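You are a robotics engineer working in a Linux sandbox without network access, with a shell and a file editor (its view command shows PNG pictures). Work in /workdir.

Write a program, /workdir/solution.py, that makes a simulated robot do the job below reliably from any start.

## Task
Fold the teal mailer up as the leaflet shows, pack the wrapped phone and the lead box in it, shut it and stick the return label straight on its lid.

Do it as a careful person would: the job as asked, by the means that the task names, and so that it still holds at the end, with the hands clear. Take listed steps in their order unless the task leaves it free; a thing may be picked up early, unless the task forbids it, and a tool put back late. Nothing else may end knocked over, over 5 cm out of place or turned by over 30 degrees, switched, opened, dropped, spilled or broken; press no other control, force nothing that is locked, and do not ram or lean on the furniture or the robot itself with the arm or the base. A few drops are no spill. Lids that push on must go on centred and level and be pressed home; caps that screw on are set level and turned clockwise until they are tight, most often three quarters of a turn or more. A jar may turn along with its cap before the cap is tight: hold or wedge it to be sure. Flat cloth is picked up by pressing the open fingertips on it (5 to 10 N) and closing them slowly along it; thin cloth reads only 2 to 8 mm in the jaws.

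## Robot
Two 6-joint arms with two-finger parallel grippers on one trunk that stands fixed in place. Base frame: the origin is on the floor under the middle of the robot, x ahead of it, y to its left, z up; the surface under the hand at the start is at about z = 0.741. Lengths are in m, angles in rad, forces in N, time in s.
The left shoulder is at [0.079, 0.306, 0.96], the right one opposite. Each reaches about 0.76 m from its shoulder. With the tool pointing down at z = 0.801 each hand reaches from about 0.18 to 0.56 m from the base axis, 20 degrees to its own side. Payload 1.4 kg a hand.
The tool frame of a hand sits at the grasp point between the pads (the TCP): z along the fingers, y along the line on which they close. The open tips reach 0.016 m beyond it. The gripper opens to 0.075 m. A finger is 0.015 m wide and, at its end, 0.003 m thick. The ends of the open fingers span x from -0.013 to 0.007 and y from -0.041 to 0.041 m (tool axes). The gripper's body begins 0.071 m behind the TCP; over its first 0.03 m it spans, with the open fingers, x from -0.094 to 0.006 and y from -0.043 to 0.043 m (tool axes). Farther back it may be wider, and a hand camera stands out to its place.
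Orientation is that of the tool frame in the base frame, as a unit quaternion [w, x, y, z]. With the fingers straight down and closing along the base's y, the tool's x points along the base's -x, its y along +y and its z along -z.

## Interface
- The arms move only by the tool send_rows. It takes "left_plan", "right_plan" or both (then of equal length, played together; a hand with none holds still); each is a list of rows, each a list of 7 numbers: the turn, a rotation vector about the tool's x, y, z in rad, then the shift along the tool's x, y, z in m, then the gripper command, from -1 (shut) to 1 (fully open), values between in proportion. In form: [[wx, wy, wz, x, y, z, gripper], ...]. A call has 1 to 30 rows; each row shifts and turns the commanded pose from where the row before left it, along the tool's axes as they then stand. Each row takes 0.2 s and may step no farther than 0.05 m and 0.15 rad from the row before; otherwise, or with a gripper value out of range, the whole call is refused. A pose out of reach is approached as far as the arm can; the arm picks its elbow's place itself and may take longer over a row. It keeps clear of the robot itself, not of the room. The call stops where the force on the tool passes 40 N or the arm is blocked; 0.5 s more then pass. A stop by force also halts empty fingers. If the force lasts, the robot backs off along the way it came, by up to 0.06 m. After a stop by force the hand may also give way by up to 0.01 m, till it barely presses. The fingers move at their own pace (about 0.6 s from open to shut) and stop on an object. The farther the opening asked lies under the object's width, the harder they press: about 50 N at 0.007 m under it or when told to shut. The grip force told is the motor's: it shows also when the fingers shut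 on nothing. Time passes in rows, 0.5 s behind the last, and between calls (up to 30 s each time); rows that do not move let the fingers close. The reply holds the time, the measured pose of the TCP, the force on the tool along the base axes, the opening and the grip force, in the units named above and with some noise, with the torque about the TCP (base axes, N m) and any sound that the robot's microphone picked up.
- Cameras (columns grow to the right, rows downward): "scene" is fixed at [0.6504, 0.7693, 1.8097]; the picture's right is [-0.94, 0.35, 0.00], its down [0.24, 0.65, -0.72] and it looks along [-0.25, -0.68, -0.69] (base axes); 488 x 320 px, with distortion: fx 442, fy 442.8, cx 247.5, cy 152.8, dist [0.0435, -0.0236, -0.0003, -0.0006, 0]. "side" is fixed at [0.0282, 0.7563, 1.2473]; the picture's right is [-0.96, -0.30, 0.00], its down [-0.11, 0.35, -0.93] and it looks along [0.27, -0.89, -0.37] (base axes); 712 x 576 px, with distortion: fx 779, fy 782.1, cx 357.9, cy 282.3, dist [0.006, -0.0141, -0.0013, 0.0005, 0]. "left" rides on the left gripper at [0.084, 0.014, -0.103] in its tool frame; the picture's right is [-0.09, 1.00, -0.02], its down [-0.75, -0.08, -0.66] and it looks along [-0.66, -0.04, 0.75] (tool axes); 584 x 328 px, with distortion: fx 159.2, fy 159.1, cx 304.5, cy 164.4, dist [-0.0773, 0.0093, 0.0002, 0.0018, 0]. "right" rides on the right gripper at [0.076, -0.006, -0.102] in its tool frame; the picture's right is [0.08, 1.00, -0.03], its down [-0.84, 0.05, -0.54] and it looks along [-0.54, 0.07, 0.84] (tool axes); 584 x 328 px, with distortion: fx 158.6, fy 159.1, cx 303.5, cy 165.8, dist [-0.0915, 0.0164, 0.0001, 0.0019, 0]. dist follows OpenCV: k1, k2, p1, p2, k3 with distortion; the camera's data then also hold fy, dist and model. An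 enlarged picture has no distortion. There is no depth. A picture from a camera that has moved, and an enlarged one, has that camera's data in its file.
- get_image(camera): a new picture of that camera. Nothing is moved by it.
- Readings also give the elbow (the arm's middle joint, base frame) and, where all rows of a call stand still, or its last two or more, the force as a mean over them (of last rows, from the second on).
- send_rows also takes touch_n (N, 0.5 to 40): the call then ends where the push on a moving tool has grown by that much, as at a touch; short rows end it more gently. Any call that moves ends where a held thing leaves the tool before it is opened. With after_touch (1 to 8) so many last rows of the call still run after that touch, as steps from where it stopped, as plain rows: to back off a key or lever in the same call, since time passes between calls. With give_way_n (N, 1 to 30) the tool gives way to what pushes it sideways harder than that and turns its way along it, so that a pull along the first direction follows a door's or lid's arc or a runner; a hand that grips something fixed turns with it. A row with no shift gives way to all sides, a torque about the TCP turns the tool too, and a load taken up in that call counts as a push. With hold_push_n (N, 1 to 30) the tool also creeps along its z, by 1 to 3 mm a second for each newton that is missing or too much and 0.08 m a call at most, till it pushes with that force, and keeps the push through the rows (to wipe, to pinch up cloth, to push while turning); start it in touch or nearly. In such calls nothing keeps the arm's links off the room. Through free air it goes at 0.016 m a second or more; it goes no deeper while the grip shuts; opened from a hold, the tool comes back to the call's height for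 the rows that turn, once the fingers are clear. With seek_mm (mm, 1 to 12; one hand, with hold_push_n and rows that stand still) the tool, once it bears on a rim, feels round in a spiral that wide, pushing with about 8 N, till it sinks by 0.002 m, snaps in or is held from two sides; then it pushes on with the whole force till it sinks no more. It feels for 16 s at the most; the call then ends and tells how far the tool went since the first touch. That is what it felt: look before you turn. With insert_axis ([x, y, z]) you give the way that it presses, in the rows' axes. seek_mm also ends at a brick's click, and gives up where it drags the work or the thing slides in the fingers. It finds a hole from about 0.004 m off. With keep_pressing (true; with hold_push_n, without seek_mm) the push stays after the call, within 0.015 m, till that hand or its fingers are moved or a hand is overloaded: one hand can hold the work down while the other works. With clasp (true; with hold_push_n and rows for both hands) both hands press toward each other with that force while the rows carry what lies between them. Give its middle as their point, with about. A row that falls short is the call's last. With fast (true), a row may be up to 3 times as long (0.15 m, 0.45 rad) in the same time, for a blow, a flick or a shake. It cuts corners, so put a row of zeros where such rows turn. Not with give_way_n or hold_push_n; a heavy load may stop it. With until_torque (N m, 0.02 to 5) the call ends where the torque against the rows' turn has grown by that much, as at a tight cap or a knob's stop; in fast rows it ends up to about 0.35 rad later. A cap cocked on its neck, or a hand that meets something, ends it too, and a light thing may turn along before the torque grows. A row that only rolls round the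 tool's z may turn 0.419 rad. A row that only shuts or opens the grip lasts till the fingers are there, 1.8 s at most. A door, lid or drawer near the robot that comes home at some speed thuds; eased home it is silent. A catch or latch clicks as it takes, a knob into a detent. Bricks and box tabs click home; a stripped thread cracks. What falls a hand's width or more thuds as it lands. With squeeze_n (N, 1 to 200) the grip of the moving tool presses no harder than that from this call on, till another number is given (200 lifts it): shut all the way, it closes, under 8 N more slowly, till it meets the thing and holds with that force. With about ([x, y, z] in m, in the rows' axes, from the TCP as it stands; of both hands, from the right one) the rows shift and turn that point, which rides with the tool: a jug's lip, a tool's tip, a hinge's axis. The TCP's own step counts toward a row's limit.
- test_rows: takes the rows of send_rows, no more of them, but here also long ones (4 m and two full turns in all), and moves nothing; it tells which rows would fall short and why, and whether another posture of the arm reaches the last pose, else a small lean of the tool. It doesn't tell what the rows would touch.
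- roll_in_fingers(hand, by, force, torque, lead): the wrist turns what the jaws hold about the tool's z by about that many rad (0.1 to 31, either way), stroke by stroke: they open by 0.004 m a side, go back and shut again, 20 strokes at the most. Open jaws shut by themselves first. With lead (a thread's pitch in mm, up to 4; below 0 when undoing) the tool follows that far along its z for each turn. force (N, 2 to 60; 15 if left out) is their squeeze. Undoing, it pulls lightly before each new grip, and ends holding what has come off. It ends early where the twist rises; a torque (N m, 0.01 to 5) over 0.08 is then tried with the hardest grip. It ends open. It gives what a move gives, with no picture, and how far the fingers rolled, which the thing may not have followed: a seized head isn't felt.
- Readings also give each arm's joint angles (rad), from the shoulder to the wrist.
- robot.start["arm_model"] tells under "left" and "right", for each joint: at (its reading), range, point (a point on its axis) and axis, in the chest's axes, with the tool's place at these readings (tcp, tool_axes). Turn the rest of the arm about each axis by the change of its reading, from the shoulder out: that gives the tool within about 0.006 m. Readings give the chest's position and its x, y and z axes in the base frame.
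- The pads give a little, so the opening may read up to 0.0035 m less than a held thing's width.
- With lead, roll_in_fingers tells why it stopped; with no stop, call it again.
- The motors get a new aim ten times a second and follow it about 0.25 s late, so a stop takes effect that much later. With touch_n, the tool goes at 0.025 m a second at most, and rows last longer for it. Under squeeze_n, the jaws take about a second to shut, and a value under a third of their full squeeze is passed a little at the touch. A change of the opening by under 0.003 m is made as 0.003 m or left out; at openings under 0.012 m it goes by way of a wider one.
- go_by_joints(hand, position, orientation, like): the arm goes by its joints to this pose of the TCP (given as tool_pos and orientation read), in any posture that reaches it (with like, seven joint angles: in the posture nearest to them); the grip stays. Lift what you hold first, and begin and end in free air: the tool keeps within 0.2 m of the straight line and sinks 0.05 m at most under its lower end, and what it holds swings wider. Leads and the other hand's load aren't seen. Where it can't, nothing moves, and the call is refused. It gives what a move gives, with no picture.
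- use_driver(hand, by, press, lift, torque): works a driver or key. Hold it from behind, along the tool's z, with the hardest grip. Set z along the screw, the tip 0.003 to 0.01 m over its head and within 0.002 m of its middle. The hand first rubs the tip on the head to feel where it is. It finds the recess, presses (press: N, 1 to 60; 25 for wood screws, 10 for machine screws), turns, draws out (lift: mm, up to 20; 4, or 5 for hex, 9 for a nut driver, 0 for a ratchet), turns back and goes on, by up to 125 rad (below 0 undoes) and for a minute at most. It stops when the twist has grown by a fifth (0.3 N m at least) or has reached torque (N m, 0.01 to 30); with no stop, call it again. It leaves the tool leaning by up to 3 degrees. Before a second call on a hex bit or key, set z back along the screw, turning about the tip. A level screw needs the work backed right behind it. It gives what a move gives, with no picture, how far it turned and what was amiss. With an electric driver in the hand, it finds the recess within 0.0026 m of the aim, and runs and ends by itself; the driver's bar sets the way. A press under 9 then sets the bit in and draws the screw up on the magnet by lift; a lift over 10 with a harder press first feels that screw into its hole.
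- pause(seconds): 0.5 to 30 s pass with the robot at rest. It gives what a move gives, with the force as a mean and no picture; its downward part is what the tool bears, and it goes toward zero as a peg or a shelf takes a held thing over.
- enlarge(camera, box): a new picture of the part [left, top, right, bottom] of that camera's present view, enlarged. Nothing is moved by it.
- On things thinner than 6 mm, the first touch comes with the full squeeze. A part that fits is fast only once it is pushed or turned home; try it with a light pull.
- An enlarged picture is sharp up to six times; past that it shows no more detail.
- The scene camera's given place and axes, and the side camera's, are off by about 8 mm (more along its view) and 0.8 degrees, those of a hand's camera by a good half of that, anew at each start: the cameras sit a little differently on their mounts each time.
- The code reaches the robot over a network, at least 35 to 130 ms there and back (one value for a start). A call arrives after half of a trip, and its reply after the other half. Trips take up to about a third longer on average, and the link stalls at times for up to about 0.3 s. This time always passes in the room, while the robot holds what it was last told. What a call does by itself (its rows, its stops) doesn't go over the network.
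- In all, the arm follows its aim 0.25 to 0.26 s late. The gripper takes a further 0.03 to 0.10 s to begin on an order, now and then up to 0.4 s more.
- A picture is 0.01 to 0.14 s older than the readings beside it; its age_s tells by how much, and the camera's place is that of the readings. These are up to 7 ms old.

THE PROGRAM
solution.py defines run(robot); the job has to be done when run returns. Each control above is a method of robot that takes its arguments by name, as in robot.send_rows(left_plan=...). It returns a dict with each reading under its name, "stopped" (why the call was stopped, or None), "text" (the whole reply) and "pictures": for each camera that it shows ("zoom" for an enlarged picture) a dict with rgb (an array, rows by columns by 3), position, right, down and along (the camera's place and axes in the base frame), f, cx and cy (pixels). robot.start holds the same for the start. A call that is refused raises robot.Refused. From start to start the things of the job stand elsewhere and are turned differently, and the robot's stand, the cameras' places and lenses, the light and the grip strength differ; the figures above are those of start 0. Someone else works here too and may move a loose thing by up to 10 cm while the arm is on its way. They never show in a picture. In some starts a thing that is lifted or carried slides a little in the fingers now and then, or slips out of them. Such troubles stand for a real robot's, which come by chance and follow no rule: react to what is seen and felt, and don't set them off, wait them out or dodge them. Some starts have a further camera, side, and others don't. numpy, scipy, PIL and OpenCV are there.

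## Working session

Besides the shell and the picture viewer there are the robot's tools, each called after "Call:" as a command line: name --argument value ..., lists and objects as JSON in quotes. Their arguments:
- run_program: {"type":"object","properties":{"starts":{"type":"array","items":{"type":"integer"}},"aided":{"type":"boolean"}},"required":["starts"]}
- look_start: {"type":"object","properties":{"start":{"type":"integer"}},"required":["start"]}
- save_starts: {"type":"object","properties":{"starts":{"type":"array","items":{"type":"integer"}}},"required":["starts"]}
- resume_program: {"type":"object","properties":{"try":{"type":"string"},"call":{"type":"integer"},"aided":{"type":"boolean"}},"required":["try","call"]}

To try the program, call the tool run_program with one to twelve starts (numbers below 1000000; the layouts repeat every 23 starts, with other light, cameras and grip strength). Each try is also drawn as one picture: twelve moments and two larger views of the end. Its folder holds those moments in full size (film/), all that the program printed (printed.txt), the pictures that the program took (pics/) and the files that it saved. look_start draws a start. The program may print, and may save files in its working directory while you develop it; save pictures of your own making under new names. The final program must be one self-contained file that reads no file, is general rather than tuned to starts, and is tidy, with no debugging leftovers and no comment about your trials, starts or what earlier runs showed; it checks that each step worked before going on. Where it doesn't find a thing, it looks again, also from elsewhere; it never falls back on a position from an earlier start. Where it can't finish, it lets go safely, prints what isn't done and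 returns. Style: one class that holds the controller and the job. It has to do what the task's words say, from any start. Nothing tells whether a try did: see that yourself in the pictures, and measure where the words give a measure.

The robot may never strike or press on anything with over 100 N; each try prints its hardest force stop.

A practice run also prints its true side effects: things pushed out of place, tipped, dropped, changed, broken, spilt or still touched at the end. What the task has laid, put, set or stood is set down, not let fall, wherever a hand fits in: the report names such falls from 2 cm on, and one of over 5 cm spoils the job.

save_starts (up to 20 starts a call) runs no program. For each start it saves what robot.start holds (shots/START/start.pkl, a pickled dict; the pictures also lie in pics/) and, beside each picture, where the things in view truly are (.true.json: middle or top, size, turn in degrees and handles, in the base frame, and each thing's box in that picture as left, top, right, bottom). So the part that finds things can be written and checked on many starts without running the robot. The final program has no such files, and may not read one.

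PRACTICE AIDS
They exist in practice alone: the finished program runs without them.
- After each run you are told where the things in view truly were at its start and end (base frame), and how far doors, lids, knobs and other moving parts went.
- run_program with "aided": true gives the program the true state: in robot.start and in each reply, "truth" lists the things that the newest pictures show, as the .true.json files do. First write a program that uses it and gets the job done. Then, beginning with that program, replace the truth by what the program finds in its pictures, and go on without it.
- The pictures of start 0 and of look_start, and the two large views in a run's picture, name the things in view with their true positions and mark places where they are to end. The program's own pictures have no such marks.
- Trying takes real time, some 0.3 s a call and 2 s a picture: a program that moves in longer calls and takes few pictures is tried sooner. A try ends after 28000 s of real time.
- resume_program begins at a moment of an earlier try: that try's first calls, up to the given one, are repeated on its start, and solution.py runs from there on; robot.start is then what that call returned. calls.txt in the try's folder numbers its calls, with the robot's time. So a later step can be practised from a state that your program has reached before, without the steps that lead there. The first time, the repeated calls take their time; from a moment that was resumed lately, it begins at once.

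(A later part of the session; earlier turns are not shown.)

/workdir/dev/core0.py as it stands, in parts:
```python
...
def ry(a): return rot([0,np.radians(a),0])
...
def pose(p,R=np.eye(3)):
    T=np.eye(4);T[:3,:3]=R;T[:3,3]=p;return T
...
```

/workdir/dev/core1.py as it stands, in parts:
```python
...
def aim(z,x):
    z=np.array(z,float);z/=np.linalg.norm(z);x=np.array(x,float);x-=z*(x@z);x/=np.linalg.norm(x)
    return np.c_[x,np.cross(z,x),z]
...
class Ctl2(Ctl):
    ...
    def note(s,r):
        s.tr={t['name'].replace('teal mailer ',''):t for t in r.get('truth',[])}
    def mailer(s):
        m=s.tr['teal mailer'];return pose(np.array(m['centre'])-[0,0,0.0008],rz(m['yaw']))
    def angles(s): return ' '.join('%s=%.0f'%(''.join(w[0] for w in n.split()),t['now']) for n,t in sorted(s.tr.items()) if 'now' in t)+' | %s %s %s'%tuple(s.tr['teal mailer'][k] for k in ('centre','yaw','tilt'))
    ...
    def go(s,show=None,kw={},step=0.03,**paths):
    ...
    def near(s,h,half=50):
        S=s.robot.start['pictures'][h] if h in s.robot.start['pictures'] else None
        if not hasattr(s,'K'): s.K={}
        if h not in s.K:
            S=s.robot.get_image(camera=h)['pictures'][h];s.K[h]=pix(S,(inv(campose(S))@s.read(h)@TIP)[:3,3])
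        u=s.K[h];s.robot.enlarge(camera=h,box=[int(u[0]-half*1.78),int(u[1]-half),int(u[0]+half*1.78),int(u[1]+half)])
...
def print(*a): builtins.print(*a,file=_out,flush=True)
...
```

View /workdir/view/a.png

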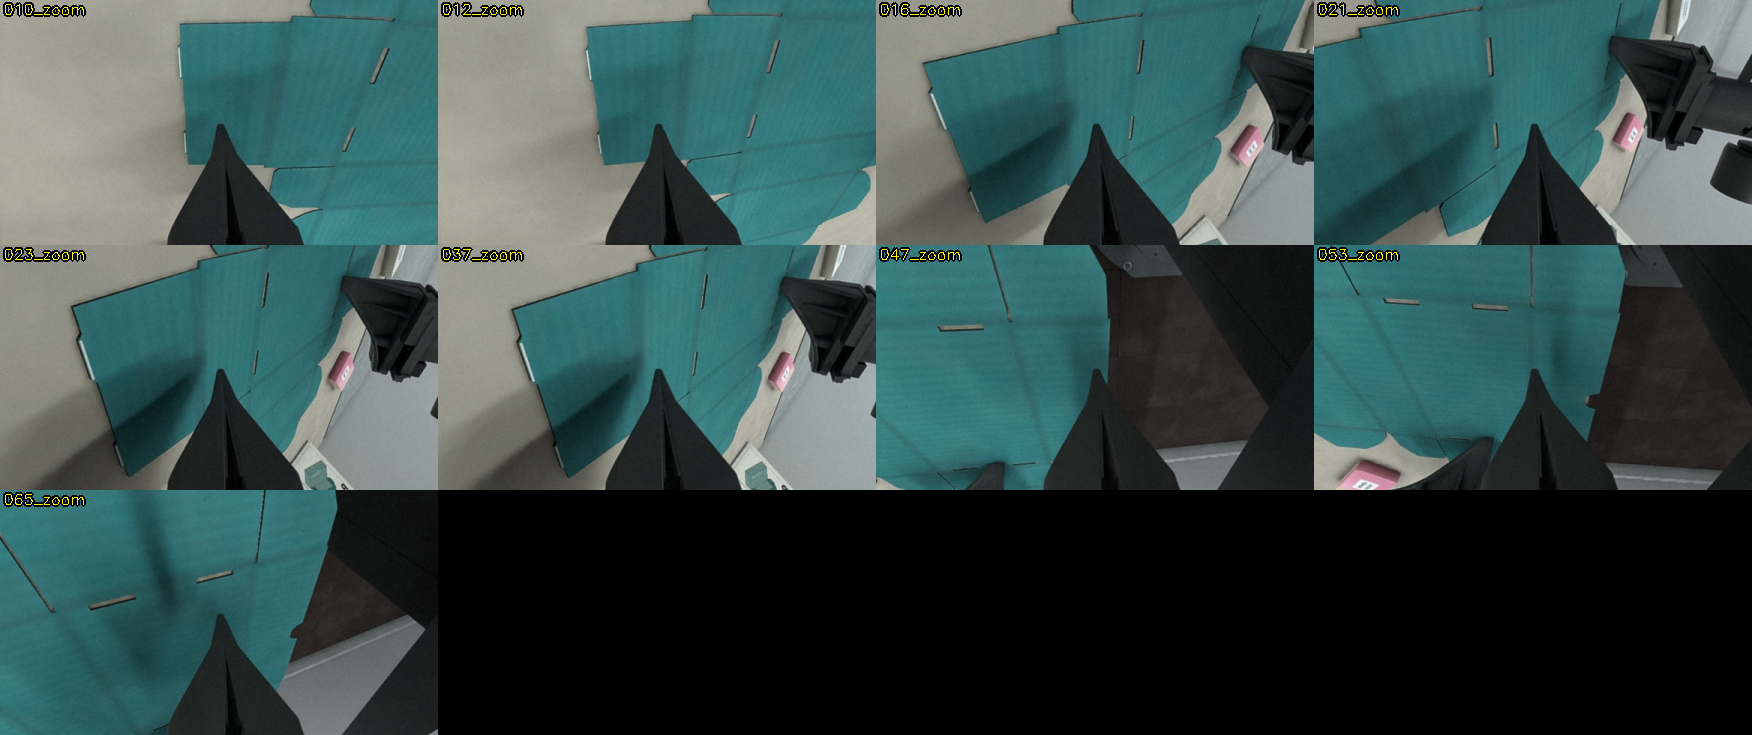

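```bash
cd /workdir/dev; wc -l *.py; cat core0.py; cat core1.py
```

```text
   24 c1.py
   38 c2.py
   71 core0.py
   65 core1.py
   23 e1.py
   15 e2.py
   13 e3.py
   15 e4.py
   18 e5.py
   22 e6.py
   16 geo.py
   14 mont.py
   12 r1.py
   10 r2.py
    7 r3.py
   19 summ.py
   23 util.py
   50 vis0.py
  455 total
import numpy as np, cv2, time, pickle, json
from scipy.spatial.transform import Rotation as Rot
np.set_printoptions(suppress=True,linewidth=200,precision=3)
HANDS=('left','right')
DOWN=np.diag([-1.,1,-1])
def quat(q): return Rot.from_quat([q[1],q[2],q[3],q[0]]).as_matrix()
def rot(w): return cv2.Rodrigues(np.array(w,float))[0]
def log(R): return Rot.from_matrix(R).as_rotvec()
def rx(a): return rot([np.radians(a),0,0])
def ry(a): return rot([0,np.radians(a),0])
def rz(a): return rot([0,0,np.radians(a)])
def pose(p,R=np.eye(3)):
    T=np.eye(4);T[:3,:3]=R;T[:3,3]=p;return T
inv=np.linalg.inv
J6=[0,1,3,4,5,6]
class Arm:
    def __init__(s,m,chest):
        s.at=np.array(m['at'])[J6];s.lim=np.array(m['range'])[J6]
        s.pt=np.array(m['point'])[J6]+chest;a=np.array(m['axis'])[J6];s.ax=a/np.linalg.norm(a,axis=1)[:,None]
        u,_,v=np.linalg.svd(np.array(m['tool_axes']).T)
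        s.T0=pose(np.array(m['tcp'])+chest,u@v)
    def chain(s,q):
        R=np.eye(3);t=np.zeros(3);P=np.zeros((6,3));A=np.zeros((6,3))
        for i in range(6):
            P[i]=R@s.pt[i]+t;A[i]=R@s.ax[i]
            R=R@rot(s.ax[i]*(q[i]-s.at[i]));t=P[i]-R@s.pt[i]
        return pose(t,R)@s.T0,P,A
    def fk(s,q): return s.chain(q)[0]
    def jac(s,q):
        T,P,A=s.chain(q)
        return T,np.vstack([np.cross(A,T[:3,3]-P).T,A.T])
    def ik(s,G,q,clip=False):
        q=np.array(q,float)
        for i in range(30):
            T,J=s.jac(q);e=np.r_[G[:3,3]-T[:3,3],log(G[:3,:3]@T[:3,:3].T)]
            if np.abs(e).max()<1e-6: break
            d=np.linalg.solve(J.T@J+1e-5*np.eye(6),J.T@e);q+=d*min(1,0.4/np.abs(d).max())
            if clip: q=np.clip(q,s.lim[:,0],s.lim[:,1])
        return q
def between(A,B,step=0.03,turn=0.13):
    w=log(A[:3,:3].T@B[:3,:3]);d=B[:3,3]-A[:3,3]
    n=int(max(1,np.ceil(np.linalg.norm(d)/step),np.ceil(np.linalg.norm(w)/turn)))
    return [pose(A[:3,3]+d*i/n,A[:3,:3]@rot(w*i/n)) for i in range(1,n+1)]
class Ctl:
    def __init__(s,robot):
        s.robot=robot;s.r=r=robot.start
        s.arm={h:Arm(r['arm_model'][h],np.array(r['chest position'])) for h in HANDS}
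        s.cmd={h:s.read(h) for h in HANDS};s.g={h:1. for h in HANDS};s.log=[]
    def read(s,h): return pose(s.r[h+'_tool_pos'],quat(s.r[h+'_orientation']))
    def q(s,h): return s.arm[h].ik(s.read(h),np.array(s.r[h+'_joint angles'])[J6])
    def send(s,plans,**kw):
        n=max(len(p) for p in plans.values())
        for k in range(0,n,30):
            rows={}
            for h,p in plans.items():
                p=(p+[p[-1]]*n)[:n][k:k+30];rows[h+'_plan']=[]
                for T in p:
                    D=inv(s.cmd[h])@T;s.cmd[h]=T
                    rows[h+'_plan'].append([float(x) for x in (*log(D[:3,:3]),*D[:3,3],s.g[h])])
            s.r=s.robot.send_rows(**rows,**kw)
            s.log.append(dict(cmd=dict(s.cmd),r={k:v for k,v in s.r.items() if k!='pictures'}))
            extra=[l for l in s.r['text'].split('\n') if not l.startswith(('left_','right_','chest','time_s')) and 'joints allow' not in l]
            if s.r['stopped'] or extra: print('NOTE',s.r['stopped'],extra)
            if s.r['stopped']:
                for h in plans: s.cmd[h]=s.read(h)
                return False
        return True
    def can(s,h,T):
        D=inv(s.cmd[h])@T
        t=s.robot.test_rows(**{h+'_plan':[[float(x) for x in (*log(D[:3,:3]),*D[:3,3],s.g[h])]]})['text']
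        return 'short' not in t,t
TIP=pose([0,0,0.016])
def grav(arm,q):
    T,P,A=arm.chain(q)
    coms=np.array([(P[1]+P[2])/2,(P[2]+P[3])/2,(P[3]+P[4])/2,(P[4]+P[5])/2,(T@[-0.04,0,-0.09,1])[:3]]);ms=np.array([1.47,0.98,0.47,0.4,0.6])
    tau=np.zeros(6)
    for i in range(1,6):
        m=ms[i-1:]@(coms[i-1:]-P[i]);tau[i]=9.81*(A[i,1]*m[0]-A[i,0]*m[1])
    return tau
def aim(z,x):
    z=np.array(z,float);z/=np.linalg.norm(z);x=np.array(x,float);x-=z*(x@z);x/=np.linalg.norm(x)
    return np.c_[x,np.cross(z,x),z]
CAL14=dict(left=dict(off=[10.3,-22.5,16.9,-30.5,29.7,71.4],cam=[-6.3,1.2,-4.6,-15.4,-1.5,-1.4],base=[-0.2,3.7,-4.2,2.4,-6.4,1.9],grav=[0,2.7,-2.7,15.9,-10,8.2],scale=[0.2,-14.2,-1.8,4.8,-3.9,-1.8]),
 right=dict(off=[5.6,-26.5,9.4,-21.3,29,-31.9],cam=[1.5,-1.9,-5.1,-0.4,3.1,-1.2],base=[-0.4,1.4,-4.9,-3.1,-5.1,-0.3],grav=[0,2.4,-1.1,6.6,-2.8,29.8],scale=[1.2,-12.6,-3.4,-3.8,-1.8,0.4]))
KP=np.array([80,80,80,10,10,10.])
class Ctl2(Ctl):
    def __init__(s,robot,cal=CAL14):
        Ctl.__init__(s,robot);s.cal={h:{k:np.array(v)/1000 for k,v in cal[h].items()} for h in HANDS}
        s.band={h:np.array([6,21,15,12,10,10])/1000. for h in HANDS}
        s.qd={h:s.q(h) for h in HANDS};s.side={h:np.zeros(6) for h in HANDS};s.goal={h:s.tip(h) for h in HANDS};s.tr={}
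        s.note(robot.start)
    def note(s,r):
        s.tr={t['name'].replace('teal mailer ',''):t for t in r.get('truth',[])}
    def mailer(s):
        m=s.tr['teal mailer'];return pose(np.array(m['centre'])-[0,0,0.0008],rz(m['yaw']))
    def angles(s): return ' '.join('%s=%.0f'%(''.join(w[0] for w in n.split()),t['now']) for n,t in sorted(s.tr.items()) if 'now' in t)+' | %s %s %s'%tuple(s.tr['teal mailer'][k] for k in ('centre','yaw','tilt'))
    def dq(s,h,q):
        d=s.cal[h];a=s.arm[h];return d['off']+d['grav']*grav(a,q)+d['scale']*(q-a.at)
    def B(s,h): b=s.cal[h]['base'];return pose(b[:3],rot(b[3:]))
    def tip(s,h,q=None):
        q=s.q(h) if q is None else q
        return s.B(h)@s.arm[h].fk(q+s.dq(h,q))@TIP
    def joints(s,h,T,q):
        qt=s.arm[h].ik(inv(s.B(h))@T@inv(TIP),q);return qt-s.dq(h,qt)
    def go(s,show=None,kw={},step=0.03,**paths):
        plans={}
        for h,P in paths.items():
            plans[h]=[]
            for W in (P if isinstance(P,list) else [P]):
                for T in between(s.goal[h],W,step,0.085):
                    q=s.joints(h,T,s.qd[h]);a=s.arm[h]
                    if np.any(q<a.lim[:,0]+.02) or np.any(q>a.lim[:,1]-.02): print('LIMIT',h,q)
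                    s.side[h]=np.clip(s.side[h]+np.clip((q-s.qd[h])/0.001,-1.2,1.2),-1,1);s.qd[h]=q
                    plans[h].append(a.fk(q+s.side[h]*s.band[h]))
                s.goal[h]=W
        ok=s.send(plans,**kw);s.note(s.r)
        if show:
            for h in paths:
                T=s.tip(h);q=s.q(h);J=s.arm[h].jac(q)[1]
                print(show,h[0],'t%.0f'%s.r['time_s'],'err',np.round((T-s.goal[h])[:3,3]*1e3,1),'dq',np.round((q-s.qd[h])*1e3).astype(int),'F',s.r.get(h+'_mean force',s.r[h+'_ft_force']),'gap',s.r[h+'_finger_gap'])
        return ok
    def shot(s,cam,p,half=0.15):
        S=s.robot.start['pictures'].get(cam) or s.robot.get_image(camera=cam)['pictures'][cam]
        s.robot.start['pictures'][cam]=S
        q=tf(inv(campose(S)),np.array(p));u=pix(S,q);k=half*S['f']/q[2];H,W=S['rgb'].shape[:2]
        s.robot.enlarge(camera=cam,box=[int(max(0,u[0]-k*W/H)),int(max(0,u[1]-k)),int(min(W,u[0]+k*W/H)),int(min(H,u[1]+k))])
    def near(s,h,half=50):
        S=s.robot.start['pictures'][h] if h in s.robot.start['pictures'] else None
        if not hasattr(s,'K'): s.K={}
        if h not in s.K:
            S=s.robot.get_image(camera=h)['pictures'][h];s.K[h]=pix(S,(inv(campose(S))@s.read(h)@TIP)[:3,3])
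        u=s.K[h];s.robot.enlarge(camera=h,box=[int(u[0]-half*1.78),int(u[1]-half),int(u[0]+half*1.78),int(u[1]+half)])
_out=open('out.txt','w')
import builtins
def print(*a): builtins.print(*a,file=_out,flush=True)
S=lambda a:np.sin(np.radians(a));C=lambda a:np.cos(np.radians(a))
```

```bash
cd /workdir/dev; cat vis0.py; cat e6.py; cat last.sh; cat util.py; cat mont.py
```

```text
HALF=[(0,-103.2),(5.2,-104.7),(9,-108.5),(10.5,-113.6),(88.5,-113.6),(88.5,-112.2),(114.8,-110.5),(140,-96.6),(140,-62.7),(135.8,-58.5),(135.8,-56.7),(148.7,-56.7),(148.7,-53.8),(209.4,-50.6),(209.4,50.6),(148.7,53.8),(148.7,56.7),(135.8,56.7),(135.8,58.5),(140,62.7),(140,96.4),(114.8,110.4),(88.5,112.2),(88.5,117.3),(99.3,121.5),(107.5,128.1),(115.7,136.9),(124,148.6),(132.3,162.6),(132.3,201.3),(82.5,219.3),(82.5,224),(78.3,224),(78.3,255),(76.8,263.3),(72.6,270.1),(65.7,274.7),(57.5,276.3),(0,276.3)]
OUT=np.array(HALF+[(-u,v) for u,v in HALF[-2:0:-1]])/1000
def edge_samples(poly,step=0.005,minlen=0.006):
    P=[];N=[]
    for a,b in zip(poly,np.roll(poly,-1,0)):
        L=np.linalg.norm(b-a)
        if L<minlen: continue
        n=max(1,int(L/step));t=(b-a)/L
        for i in range(n): P.append(a+(b-a)*(i+.5)/n);N.append(t)
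    z=np.zeros((len(P),1))
    return np.c_[P,z],np.c_[N,z]
EP,ET=edge_samples(OUT)
def campose(c):
    u,_,v=np.linalg.svd(np.array([c['right'],c['down'],c['along']]).T)
    return pose(c['position'],u@v)
def pix(c,q):
    z=np.maximum(q[...,2],1e-3);x,y=q[...,0]/z,q[...,1]/z
    if 'dist' in c:
        k1,k2,p1,p2,k3=c['dist'];r=x*x+y*y;s=1+r*(k1+r*(k2+r*k3))
        x,y=x*s+2*p1*x*y+p2*(r+2*x*x),y*s+p1*(r+2*y*y)+2*p2*x*y
    return np.stack([x*c['f']+c['cx'],y*c.get('fy',c['f'])+c['cy']],-1)
def tf(T,P): return P@T[:3,:3].T+T[:3,3]
def teal(c):
    a=c['rgb'].astype(np.float32)
    return cv2.GaussianBlur((a[...,1]+a[...,2])/2-1.25*a[...,0],(0,0),0.7)
def fit_flat(c,X,ranges=(25,18,12,8,5,3,3)):
    """X: mailer in camera frame"""
    F=teal(c);H,W=F.shape
    for rg in ranges:
        q=tf(X,EP);p=pix(c,q);t=pix(c,tf(X,EP+1e-3*ET))-p;t/=np.linalg.norm(t,axis=1)[:,None]+1e-9
        n=np.c_[-t[:,1],t[:,0]]
        s=np.arange(-rg-2,rg+2.01,0.5);g=(p[:,None]+s[None,:,None]*n[:,None]).astype(np.float32)
        pr=cv2.remap(F,g[...,0],g[...,1],cv2.INTER_LINEAR,borderMode=cv2.BORDER_REPLICATE)
        d=(pr[:,2:-6]+pr[:,3:-5]-pr[:,5:-3]-pr[:,6:-2])/2
        dd=d*(pr[:,:-8]>8)*(pr[:,8:]<0.5*pr[:,:-8])
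        k=np.clip(dd.argmax(1),1,d.shape[1]-2);i=np.arange(len(k))
        a,b,e=d[i,k-1],d[i,k],d[i,k+1]
        off=s[k+4]+0.5*np.clip(0.5*(a-e)/np.minimum(a-2*b+e,-1e-6),-1,1)
        ok=(dd[i,k]>8)&(p[:,0]>2)&(p[:,0]<W-3)&(p[:,1]>2)&(p[:,1]<H-3)&(q[:,2]>0.02)
        tgt=(p+off[:,None]*n)[ok];nn=n[ok];E=EP[ok]
        if ok.sum()<20: return X,0,9,None
        for it in range(4):
            r=((pix(c,tf(X,E))-tgt)*nn).sum(1);J=np.zeros((len(r),6))
            for j in range(6):
                v=np.zeros(6);v[j]=1e-5
                J[:,j]=(((pix(c,tf(X@pose(v[:3],rot(v[3:])),E))-tgt)*nn).sum(1)-r)/1e-5
            w=1/(1+(r/(0.15*rg+0.1 if it else rg))**2)
            A=J.T@(J*w[:,None]);v=-np.linalg.solve(A+np.eye(6)*1e2,J.T@(w*r));X=X@pose(v[:3],rot(v[3:]))
    inl=np.abs(r)<1
    return X,inl.sum(),np.sqrt(np.mean(r[inl]**2)),A
def run(robot):
    c=Ctl2(robot);M=c.mailer();P=lambda u,v,w,R:M@pose(np.array([u,v,w])/1000,R)
    D=aim([0,0,-1],[0,-1,0])
    c.g={'left':-1,'right':-1}
    L=ry(-20)@D;R=D
    c.go(left=P(-75,0,60,L),right=P(220,0,100,R))
    c.go(left=[P(-75,0,15,L),P(-75,0,-25,L)],right=P(219,0,20,R),step=.01)
    def r(u,w,lean=0,step=.005):
        c.go(right=P(u,0,w,ry(lean)@D),show='%d %d'%(u,w),step=step);print('    ',[c.tr[k]['now'] for k in ('right outer wall','right wall top','right inner wall')],c.tr['teal mailer']['centre'])
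    r(219,0);r(196,-.5);r(195,10,0,.001);r(188,25,0,.002);c.near('right',70);r(175,35,10,.003);c.near('right',70);r(160,35,25);r(140,25,35);c.near('right',70);r(120,30,45);r(160,10,45)
    r(93,40,45);c.near('right',70);r(150,15,45);c.near('right',70)
    for i in range(2): c.note(robot.pause(seconds=5));print(c.angles())
    r(93,40,45);c.note(robot.pause(seconds=5));r(150,15,45)
    r(93,40,40);r(70,38,25);r(150,15,45);c.near('right',70)
    c.go(right=P(200,0,50,ry(30)@D));c.go(right=P(200,-130,100,D))
    F=aim([0,0,-1],[1,0,0])
    def f(v,w,lean=0,step=.005):
        c.go(right=P(75,v,w,rx(lean)@ry(10)@F),show='%d %d'%(v,w),step=step);print('    ',[c.tr[k]['now'] for k in ('front wall','right front ear')],c.tr['teal mailer']['centre'])
    f(-123,30,0,.03);f(-123,1);f(-100,0.5);f(-99,10,0,.001);f(-94,24,0,.002);c.near('right',70);f(-85,35,0,.003);f(-75,38,10);f(-100,15,25);f(-58,42,10);c.near('right',70);f(-100,15,25)
    f(-58,42,10);f(-35,38,-10);f(-58,42,10);f(-100,15,25)
    f(-58,42,10);f(-35,38,-10);f(-18,24,-20);c.near('right',70);f(-35,38,-10);f(-58,42,10);f(-100,15,25)
    for i in range(2): c.note(robot.pause(seconds=10));print(c.angles())
#!/bin/bash
# last.sh nlines cols scale
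d=$(ls -d /workdir/runs/* | tail -1)
head -${1:-20} $d/out.txt | cut -c1-260
ls $d/pics/*zoom.png >/dev/null 2>&1 && python3 /workdir/dev/mont.py a ${2:-3} ${3:-1} $d/pics/*zoom.png
import json,glob,pickle,numpy as np,cv2
def load(png):
    c=json.load(open(png[:-4]+'.json'))
    c={k:(np.array(v,float) if isinstance(v,list) else v) for k,v in c.items()}
    c['rgb']=cv2.imread(png)[:,:,::-1].copy()
    return c
def proj(c,P):
    R=np.array([c['right'],c['down'],c['along']]);q=(P-c['position'])@R.T
    x,y=q[...,0]/q[...,2],q[...,1]/q[...,2]
    if 'dist' in c:
        k1,k2,p1,p2,k3=c['dist'];r=x*x+y*y;s=1+r*(k1+r*(k2+r*k3))
        x,y=x*s+2*p1*x*y+p2*(r+2*x*x),y*s+p1*(r+2*y*y)+2*p2*x*y
    return np.stack([x*c['f']+c['cx'],y*c.get('fy',c['f'])+c['cy']],-1)
def truth(s):
    T={}
    for f in glob.glob(f'/workdir/shots/{s}/pics/*.true.json'):
        for t in json.load(open(f))['things']: T[t['name']]=t
    return T
def rect(c,o,yaw,ur,vr,res):
    a=np.radians(yaw);U=np.array([np.cos(a),np.sin(a),0]);V=np.array([-np.sin(a),np.cos(a),0])
    u,v=np.meshgrid(np.arange(ur[0],ur[1],res),np.arange(vr[1],vr[0],-res))
    px=proj(c,np.array(o)+u[...,None]*U+v[...,None]*V).astype(np.float32)
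    return cv2.remap(c['rgb'][:,:,::-1].copy(),px[...,0],px[...,1],cv2.INTER_LINEAR)
import sys,cv2,numpy as np,os
# mont.py out cols scale files...
out,cols,sc=sys.argv[1],int(sys.argv[2]),float(sys.argv[3])
fs=sys.argv[4:]
ims=[cv2.imread(f) for f in fs]
ims=[cv2.resize(i,None,fx=sc,fy=sc,interpolation=cv2.INTER_CUBIC if sc>1 else cv2.INTER_AREA) for i in ims]
h=max(i.shape[0] for i in ims);w=max(i.shape[1] for i in ims)
rows=(len(ims)+cols-1)//cols
M=np.zeros((rows*h,cols*w,3),np.uint8)
for k,(i,f) in enumerate(zip(ims,fs)):
    cv2.putText(i,os.path.basename(f)[:-4],(3,14),0,0.5,(0,0,0),3)
    cv2.putText(i,os.path.basename(f)[:-4],(3,14),0,0.5,(0,255,255),1)
    M[k//cols*h:k//cols*h+i.shape[0],k%cols*w:k%cols*w+i.shape[1]]=i
cv2.imwrite('/workdir/view/'+out+'.png',M)
```

View /workdir/start0/pics/000_scene.png

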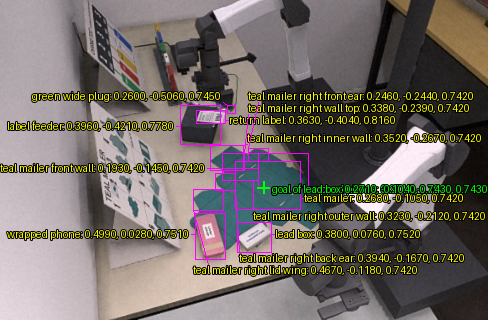

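```bash
cd /workdir; ls view runs; cat runs/013*/out.txt | cut -c1-220 | head -70; cat dev/e5.py; cat runs/012*/out.txt | cut -c1-220 | head -70
```

```text
runs:
003_start14
004_start14
005_start4
006_start13
006_start14
007_start14
008_start14
009_start14
010_start14
011_start14
012_start14
013_start14

view:
a.png
blank_raw.png
scenes0.png
scenes1.png
sides.png
219 0 r t6 err [-3.9  0.7 -1.1] dq [5 2 7 2 2 3] F [0.1, -1.6, 1.1] gap 0.0
     [-0.0, -0.0, -0.0] [0.36, -0.04, 0.737]
196 0 r t8 err [-10.7 -12.1  -0.3] dq [-12   7   2  41  33 -21] F [-3.3, -5.3, 0.8] gap 0.0
     [-0.0, 0.0, -0.0] [0.36, -0.04, 0.737]
195 10 r t10 err [0.6 0.2 0.8] dq [ 2  0 -5  6  3 -1] F [-0.7, -0.3, -1.8] gap 0.0
     [0.0, -0.0, -0.0] [0.36, -0.04, 0.737]
188 25 r t13 err [0.8 0.  0.6] dq [ 2  2 -6  5  3 -2] F [0.0, -0.4, -2.2] gap 0.0
     [0.0, -0.0, -0.0] [0.36, -0.041, 0.737]
175 35 r t15 err [-1.2 -2.1 -0.2] dq [ 0 -1  1  6 12 -1] F [2.2, 0.6, -1.3] gap 0.0
     [-0.0, -0.0, -0.0] [0.36, -0.041, 0.737]
160 35 r t16 err [-5.  -4.9 -3.1] dq [-6  4  5 13 18 -3] F [-0.2, 0.0, 2.2] gap 0.0
     [-0.0, 0.0, -0.0] [0.36, -0.041, 0.737]
140 25 r t18 err [-3.4 -2.7 -2.9] dq [-1  7 -3 17 15 -5] F [0.4, 0.9, 2.1] gap 0.0
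     [-0.0, 0.0, -0.0] [0.36, -0.041, 0.737]
120 30 r t20 err [-3.4 -2.3 -3.3] dq [-2  4  4  8 14 -2] F [-0.9, 0.7, 2.2] gap 0.0
     [-0.0, 0.0, -0.0] [0.36, -0.041, 0.737]
160 10 r t22 err [ 1.8 -1.6 -1.3] dq [  1   7 -16  17  12  -2] F [-1.9, 1.1, 1.7] gap 0.0
     [-0.0, 0.0, -0.0] [0.36, -0.041, 0.737]
93 40 r t26 err [1.3 1.  2. ] dq [ 2 -4 -2 -1 -4  0] F [0.3, -0.9, -2.6] gap 0.0
     [-0.0, 0.0, -0.0] [0.36, -0.041, 0.737]
150 15 r t29 err [ 3.6 -1.8  0. ] dq [ -2   1 -11   6   7   1] F [-1.3, 0.5, 1.4] gap 0.0
     [-0.0, 0.0, -0.0] [0.36, -0.041, 0.737]
fw=0 lbe=0 lfe=0 liw=-0 low=0 lwt=-0 rbe=0 rfe=-0 riw=-0 row=-0 rwt=0 | [0.36, -0.041, 0.737] -100.0 0
fw=0 lbe=0 lfe=0 liw=-0 low=0 lwt=-0 rbe=-0 rfe=-0 riw=-0 row=-0 rwt=0 | [0.36, -0.041, 0.737] -100.0 0
93 40 r t44 err [3.2 0.3 1.8] dq [ -1   3 -16  13  -5 -10] F [1.0, -0.6, -2.8] gap 0.0
     [-0.0, 0.0, -0.0] [0.36, -0.041, 0.737]
150 15 r t52 err [ 1.5 -1.1  0.1] dq [  1   2 -13  17   9  -1] F [-1.5, 1.0, 1.5] gap 0.0
     [-0.0, 0.0, -0.0] [0.36, -0.041, 0.737]
93 40 r t56 err [0.5 0.6 1.2] dq [ -3   4  -6   6 -13 -10] F [0.9, -1.8, -2.5] gap 0.0
     [-0.0, -0.0, -0.0] [0.36, -0.041, 0.737]
70 38 r t57 err [1.  1.9 1.4] dq [ -1   1  -3  -3 -14 -11] F [-3.8, -1.0, 0.4] gap 0.0
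     [-0.0, -0.0, -0.0] [0.36, -0.041, 0.737]
150 15 r t61 err [ 2.4 -2.4 -0.3] dq [ -2   1 -13  16  14   3] F [-2.4, 1.3, 1.7] gap 0.0
     [-0.0, -0.0, -0.0] [0.36, -0.041, 0.737]
-123 30 r t69 err [ 0.4 -1.  -0.4] dq [-8  4 -3  4 -5  9] F [-2.4, -2.9, 1.2] gap 0.0
     [0.0, -0.0] [0.36, -0.041, 0.737]
-123 1 r t71 err [-3.  -5.  -2.2] dq [-5  8  2 12 -5 -7] F [0.3, -0.3, 2.3] gap 0.0
     [0.0, -0.0] [0.36, -0.041, 0.737]
-100 0 r t72 err [-7.4 -3.2 -1.3] dq [ -3   8  -4  30 -22  -3] F [-4.4, -0.7, 0.5] gap 0.0
     [0.0, 0.0] [0.364, -0.044, 0.737]
-99 10 r t75 err [-0.9  1.5  1.5] dq [ -8  -2  -7  13 -23  -9] F [-0.5, -0.2, -2.3] gap 0.0
     [0.7, 0.0] [0.365, -0.044, 0.737]
-94 24 r t77 err [-0.3  2.4  1.7] dq [ -6   1 -11  13 -20  -6] F [-0.2, 1.0, -2.5] gap 0.0
     [0.7, 0.0] [0.365, -0.044, 0.737]
-85 35 r t79 err [-0.3  1.7  2.6] dq [ -5  -4  -9  15 -17  -5] F [-0.2, 0.1, -1.6] gap 0.0
     [0.7, 0.0] [0.365, -0.044, 0.737]
-75 38 r t80 err [-2.6 -2.2  1.6] dq [ -8  -8  -3  24 -18 -11] F [1.7, 1.8, -1.6] gap 0.0
     [0.7, 0.0] [0.365, -0.044, 0.737]
-100 15 r t82 err [-3.1 -6.  -2.7] dq [-10  -1   9  11 -19 -17] F [1.1, 0.1, 1.6] gap 0.0
     [0.7, 0.0] [0.365, -0.044, 0.737]
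-58 42 r t85 err [ 3.6 -0.1  1.8] dq [-8  0 -9  4  1 -1] F [-2.4, -1.9, 1.1] gap 0.0
     [0.7, 0.0] [0.365, -0.044, 0.737]
-100 15 r t88 err [-3.  -6.5 -2. ] dq [-12  -6  12  12 -22 -21] F [1.3, -0.6, 1.7] gap 0.0
     [0.7, 0.0] [0.365, -0.044, 0.737]
-58 42 r t90 err [ 2.6 -1.1  1. ] dq [-5 -1 -2 -1  6  1] F [-2.0, -2.2, 0.4] gap 0.0
     [0.7, 0.0] [0.365, -0.044, 0.737]
-35 38 r t92 err [ 5.7 -0.9  1.4] dq [ -5   0 -10  -1  13   4] F [-2.4, -1.4, 0.6] gap 0.0
     [0.7, 0.0] [0.365, -0.044, 0.737]
-58 42 r t93 err [-4.9 -2.5  0.7] dq [ -6  -8   2  23 -22  -9] F [1.8, 2.2, -0.8] gap 0.0
     [0.7, 0.0] [0.365, -0.044, 0.737]
-100 15 r t96 err [-3.6 -5.  -2.4] dq [ -6  -1   6  15 -18 -13] F [1.5, -0.1, 1.6] gap 0.0
     [0.7, 0.0] [0.365, -0.044, 0.737]
-58 42 r t98 err [ 1.3 -0.9  1.1] dq [-1 -2 -3  4  8  2] F [-1.7, -2.4, 0.7] gap 0.0
     [0.7, 0.0] [0.365, -0.044, 0.737]
-35 38 r t100 err [ 4.8 -1.   0. ] dq [ -3  -1  -1 -11  14   5] F [-1.9, -1.5, 0.2] gap 0.0
     [0.7, 0.0] [0.365, -0.044, 0.737]
-18 24 r t102 err [ 3.8 -2.4  0.1] dq [-4 -1 -3 -2 13  0] F [-3.9, -0.9, 0.6] gap 0.0
     [0.7, 0.0] [0.365, -0.044, 0.737]
-35 38 r t103 err [-3.5 -2.5  0.5] dq [ -3  -4   6  12  -7 -14] F [1.5, 0.6, -1.4] gap 0.0
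     [0.7, 0.0] [0.365, -0.044, 0.737]
def run(robot):
    c=Ctl2(robot);M=c.mailer();P=lambda u,v,w,R:M@pose(np.array([u,v,w])/1000,R)
    D=aim([0,0,-1],[0,-1,0])
    c.g={'left':-1,'right':-1}
    L=ry(-15)@D;R=ry(45)@D
    c.go(left=P(-70,0,60,L),right=P(225,0,100,R))
    c.go(left=[P(-70,0,15,L),P(-70,0,-25,L)],step=.01)
    for lean,op,dl in [(45,0,14),(20,0,14),(0,0,14),(45,1,14),(62,1,14),(62,1,8)]:
        c.g['right']=2*op-1;R=ry(lean)@D;print('--',lean,op,dl)
        off=pose([0,0.0387*op,0])
        Q=lambda u,w:P(u,0,w,R)@off
        def r(u,w,step=.005):
            c.go(right=Q(u,w),show='%d %d'%(u,w),step=step);print('    ',[round(c.tr[k]['now']) for k in ('right outer wall','right wall top','right inner wall')],c.tr['teal mailer']['centre'])
        c.go(right=Q(225,20))
        c.go(right=[Q(219,0+.7*(1-op)*S(lean))],step=.005)
        r(209.4-dl,-1);c.near('right',45)
        r(209.4-dl,10,.001);c.near('right',45)
        c.go(right=Q(235,10))
-- 45 0 14
195 -1 r t10 err [ -5.6 -13.3   1.1] dq [-32 -21   4  42  42 -26] F [-1.1, -11.9, 5.2] gap 0.0
     [0, 0, 0] [0.36, -0.04, 0.737]
195 10 r t13 err [ -6.1 -12.5  -8.3] dq [-20   0  10   3  60 -17] F [0.1, -8.6, -1.1] gap 0.0
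     [0, 0, 0] [0.36, -0.04, 0.737]
-- 20 0 14
195 -1 r t19 err [ -8.5 -20.8  -0.2] dq [-30  -2 -14  67  70 -28] F [-2.5, -8.2, 10.4] gap 0.0
     [0, 0, 0] [0.36, -0.04, 0.737]
195 10 r t22 err [ 1.9 -3.4 -1.1] dq [ 3  3 -9  5 24  0] F [-0.2, -0.6, -2.2] gap 0.0
     [0, 0, 0] [0.36, -0.041, 0.737]
-- 0 0 14
195 -1 r t28 err [ -3.8 -14.6  -0.5] dq [-12   5  -1  22  53 -20] F [-2.5, -4.0, 1.9] gap 0.0
     [0, 0, 0] [0.36, -0.041, 0.737]
195 10 r t31 err [ -3.2 -13.9  -1.2] dq [-10   8  -4  21  53 -16] F [0.7, -3.4, -2.2] gap 0.0
     [2, 3, 3] [0.36, -0.041, 0.737]
-- 45 1 14
195 -1 r t38 err [-1.5 -6.1 -0. ] dq [-12 -13   6  11  21 -12] F [-0.4, -2.2, -0.4] gap 0.0749
     [3, 2, 2] [0.36, -0.041, 0.737]
195 10 r t41 err [-0.6 -2.3 -2.6] dq [-3  6 -4  5 13  0] F [-0.7, -0.3, -3.1] gap 0.0749
     [7, 3, 3] [0.36, -0.041, 0.737]
-- 62 1 14
195 -1 r t47 err [  0.  -13.5   0.6] dq [-38 -22   5  19  36  -8] F [-2.5, -12.0, 3.5] gap 0.0749
     [0, 1, 1] [0.36, -0.041, 0.737]
195 10 r t50 err [ -1.3 -12.2 -10.2] dq [-26   3   3 -12  57  -4] F [-0.5, -8.7, -1.5] gap 0.0749
     [0, 1, 1] [0.36, -0.041, 0.737]
-- 62 1 8
201 -1 r t55 err [-2.  -3.2  1.4] dq [-11 -12   8   9  11   1] F [1.4, -3.9, -0.6] gap 0.0749
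     [2, 1, 1] [0.36, -0.041, 0.737]
201 10 r t58 err [-4.8  1.2 -2. ] dq [  1  -1  17 -10   6   9] F [0.9, -1.7, -3.3] gap 0.0749
     [5, 2, 2] [0.36, -0.041, 0.737]
```

```bash
cd /workdir; ls runs/003*/pics runs/004*/pics runs/005*/pics| grep -v json | head -60; cat dev/e1.py; cat runs/013*/printed.txt | head -30; cat runs/013*/calls.txt | head -8
```

```text
runs/003_start14/pics:
000_left.png
000_right.png
000_scene.png
000_side.png
001_zoom.png
002_zoom.png
003_zoom.png
004_zoom.png
005_zoom.png
006_zoom.png
007_zoom.png
008_zoom.png

runs/004_start14/pics:
000_left.png
000_right.png
000_scene.png
000_side.png
038_right.png
039_left.png
040_scene.png
041_side.png

runs/005_start4/pics:
000_left.png
000_right.png
000_scene.png
000_side.png
001_zoom.png
002_zoom.png
003_zoom.png
004_zoom.png
005_zoom.png
006_zoom.png
007_zoom.png
008_zoom.png
009_zoom.png
010_zoom.png
011_zoom.png
012_zoom.png
013_zoom.png
014_zoom.png
015_zoom.png
016_zoom.png
017_zoom.png
def run(robot):
    c=Ctl(robot);rng=np.random.default_rng(1)
    m=[t for t in robot.start['truth'] if t['name']=='teal mailer'][0]
    o=np.array(m['centre'])
    park={'left':pose([0.3,0.35,0.95],DOWN),'right':pose([0.3,-0.38,0.95],DOWN)}
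    c.send({h:between(c.cmd[h],park[h]) for h in HANDS})
    for h,sg in (('right',1),('left',-1)):
        n=0
        while n<32:
            R=rx(sg*rng.uniform(-15,45))@ry(rng.uniform(-25,25))@rz(sg*rng.uniform(-30,120))@DOWN
            p=o+[rng.uniform(-0.03,0.17),-sg*rng.uniform(-0.08,0.15),rng.uniform(0.07,0.2)]
            T=pose(p,R);q=c.arm[h].ik(T,c.q(h))
            if np.any(q<c.arm[h].lim[:,0]+.05) or np.any(q>c.arm[h].lim[:,1]-.05): continue
            if (T@[0.09,0,-0.1,1])[2]<o[2]+0.12 or (T@[-0.09,0,-0.1,1])[0]>o[0]+0.25: continue
            ok,t=c.can(h,T)
            if not ok: print(p,t);continue
            n+=1
            c.g[h]=1 if n%2 else -1
            c.send({h:between(c.cmd[h],T)+[T]})
            r=robot.get_image(camera=h)
            c.log[-1]['pic']=(h,r['pictures'][h],r['truth'])
        c.send({h:between(c.cmd[h],park[h])})
    pickle.dump(dict(start=robot.start,log=c.log),open('log.pkl','wb'))
1 1.8 s send_rows
2 4.4 s send_rows
3 6.0 s send_rows
4 7.6 s send_rows
5 10.4 s send_rows
6 12.8 s send_rows
7 12.9 s get_image
8 13.0 s enlarge
```

```bash
cd /workdir; python3 dev/mont.py a 3 0.8 runs/003*/pics/*zoom.png; python3 -c "
import cv2;print(cv2.imread('view/a.png').shape)"
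```

```text
(771, 1170, 3)
```

View /workdir/view/a.png

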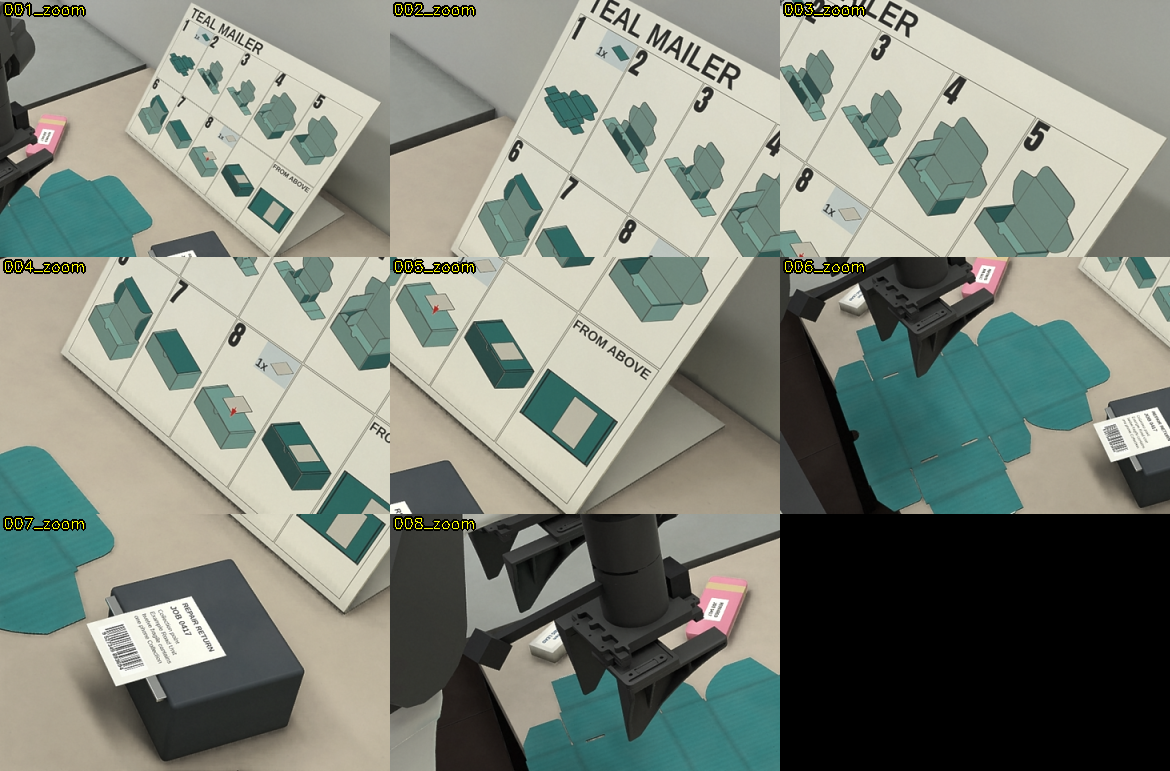

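```bash
cd /workdir/dev; cat > e7.py <<'EOF'
def run(robot):
    c=Ctl2(robot);M=c.mailer();P=lambda u,v,w,R:M@pose(np.array([u,v,w])/1000,R)
    D=aim([0,0,-1],[0,-1,0])
    c.g={'left':-1,'right':1}
    L=ry(-20)@D;R=D
    c.go(left=P(-75,0,60,L),right=P(180,0,100,R))
    c.go(left=[P(-75,0,15,L),P(-75,0,-25,L)],right=P(180,0,30,R),step=.01)
    def r(u,w,lean=0,step=.005):
        c.go(right=P(u,0,w,ry(lean)@D)@pose([0,0.0375*(c.g['right']+1)/2,0]),show='%d %d'%(u,w),step=step);a=[c.tr[k]['now'] for k in ('right outer wall','right wall top','right inner wall')];print('    ',a,c.tr['teal mailer']['centre']);return sum(a)
    for lean in (8,8,5,12):
        r(214,15,lean);r(214,-3,lean);c.near('right',90);r(194,-2,lean);c.near('right',90)
        if r(194,8,lean,.001)>3: break
    r(190,18,25,.002);r(180,25,45,.003);c.near('right',90)
    r(150,15,60);c.near('right',90)
    r(220,15,60);c.g['right']=-1;r(220,15,45)
    r(150,8,45);r(120,30,45);c.near('right',70);r(160,10,45)
    r(93,40,45);c.near('right',70);r(150,15,45);c.near('right',70)
    for i in range(2): c.note(robot.pause(seconds=5));print(c.angles())
    r(93,40,45);c.note(robot.pause(seconds=5));r(150,15,45)
    r(93,40,40);r(70,38,25);r(150,15,45);c.near('right',70)
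EOF
cat core0.py vis0.py core1.py e7.py > ../solution.py
```

```text
(no output)
```

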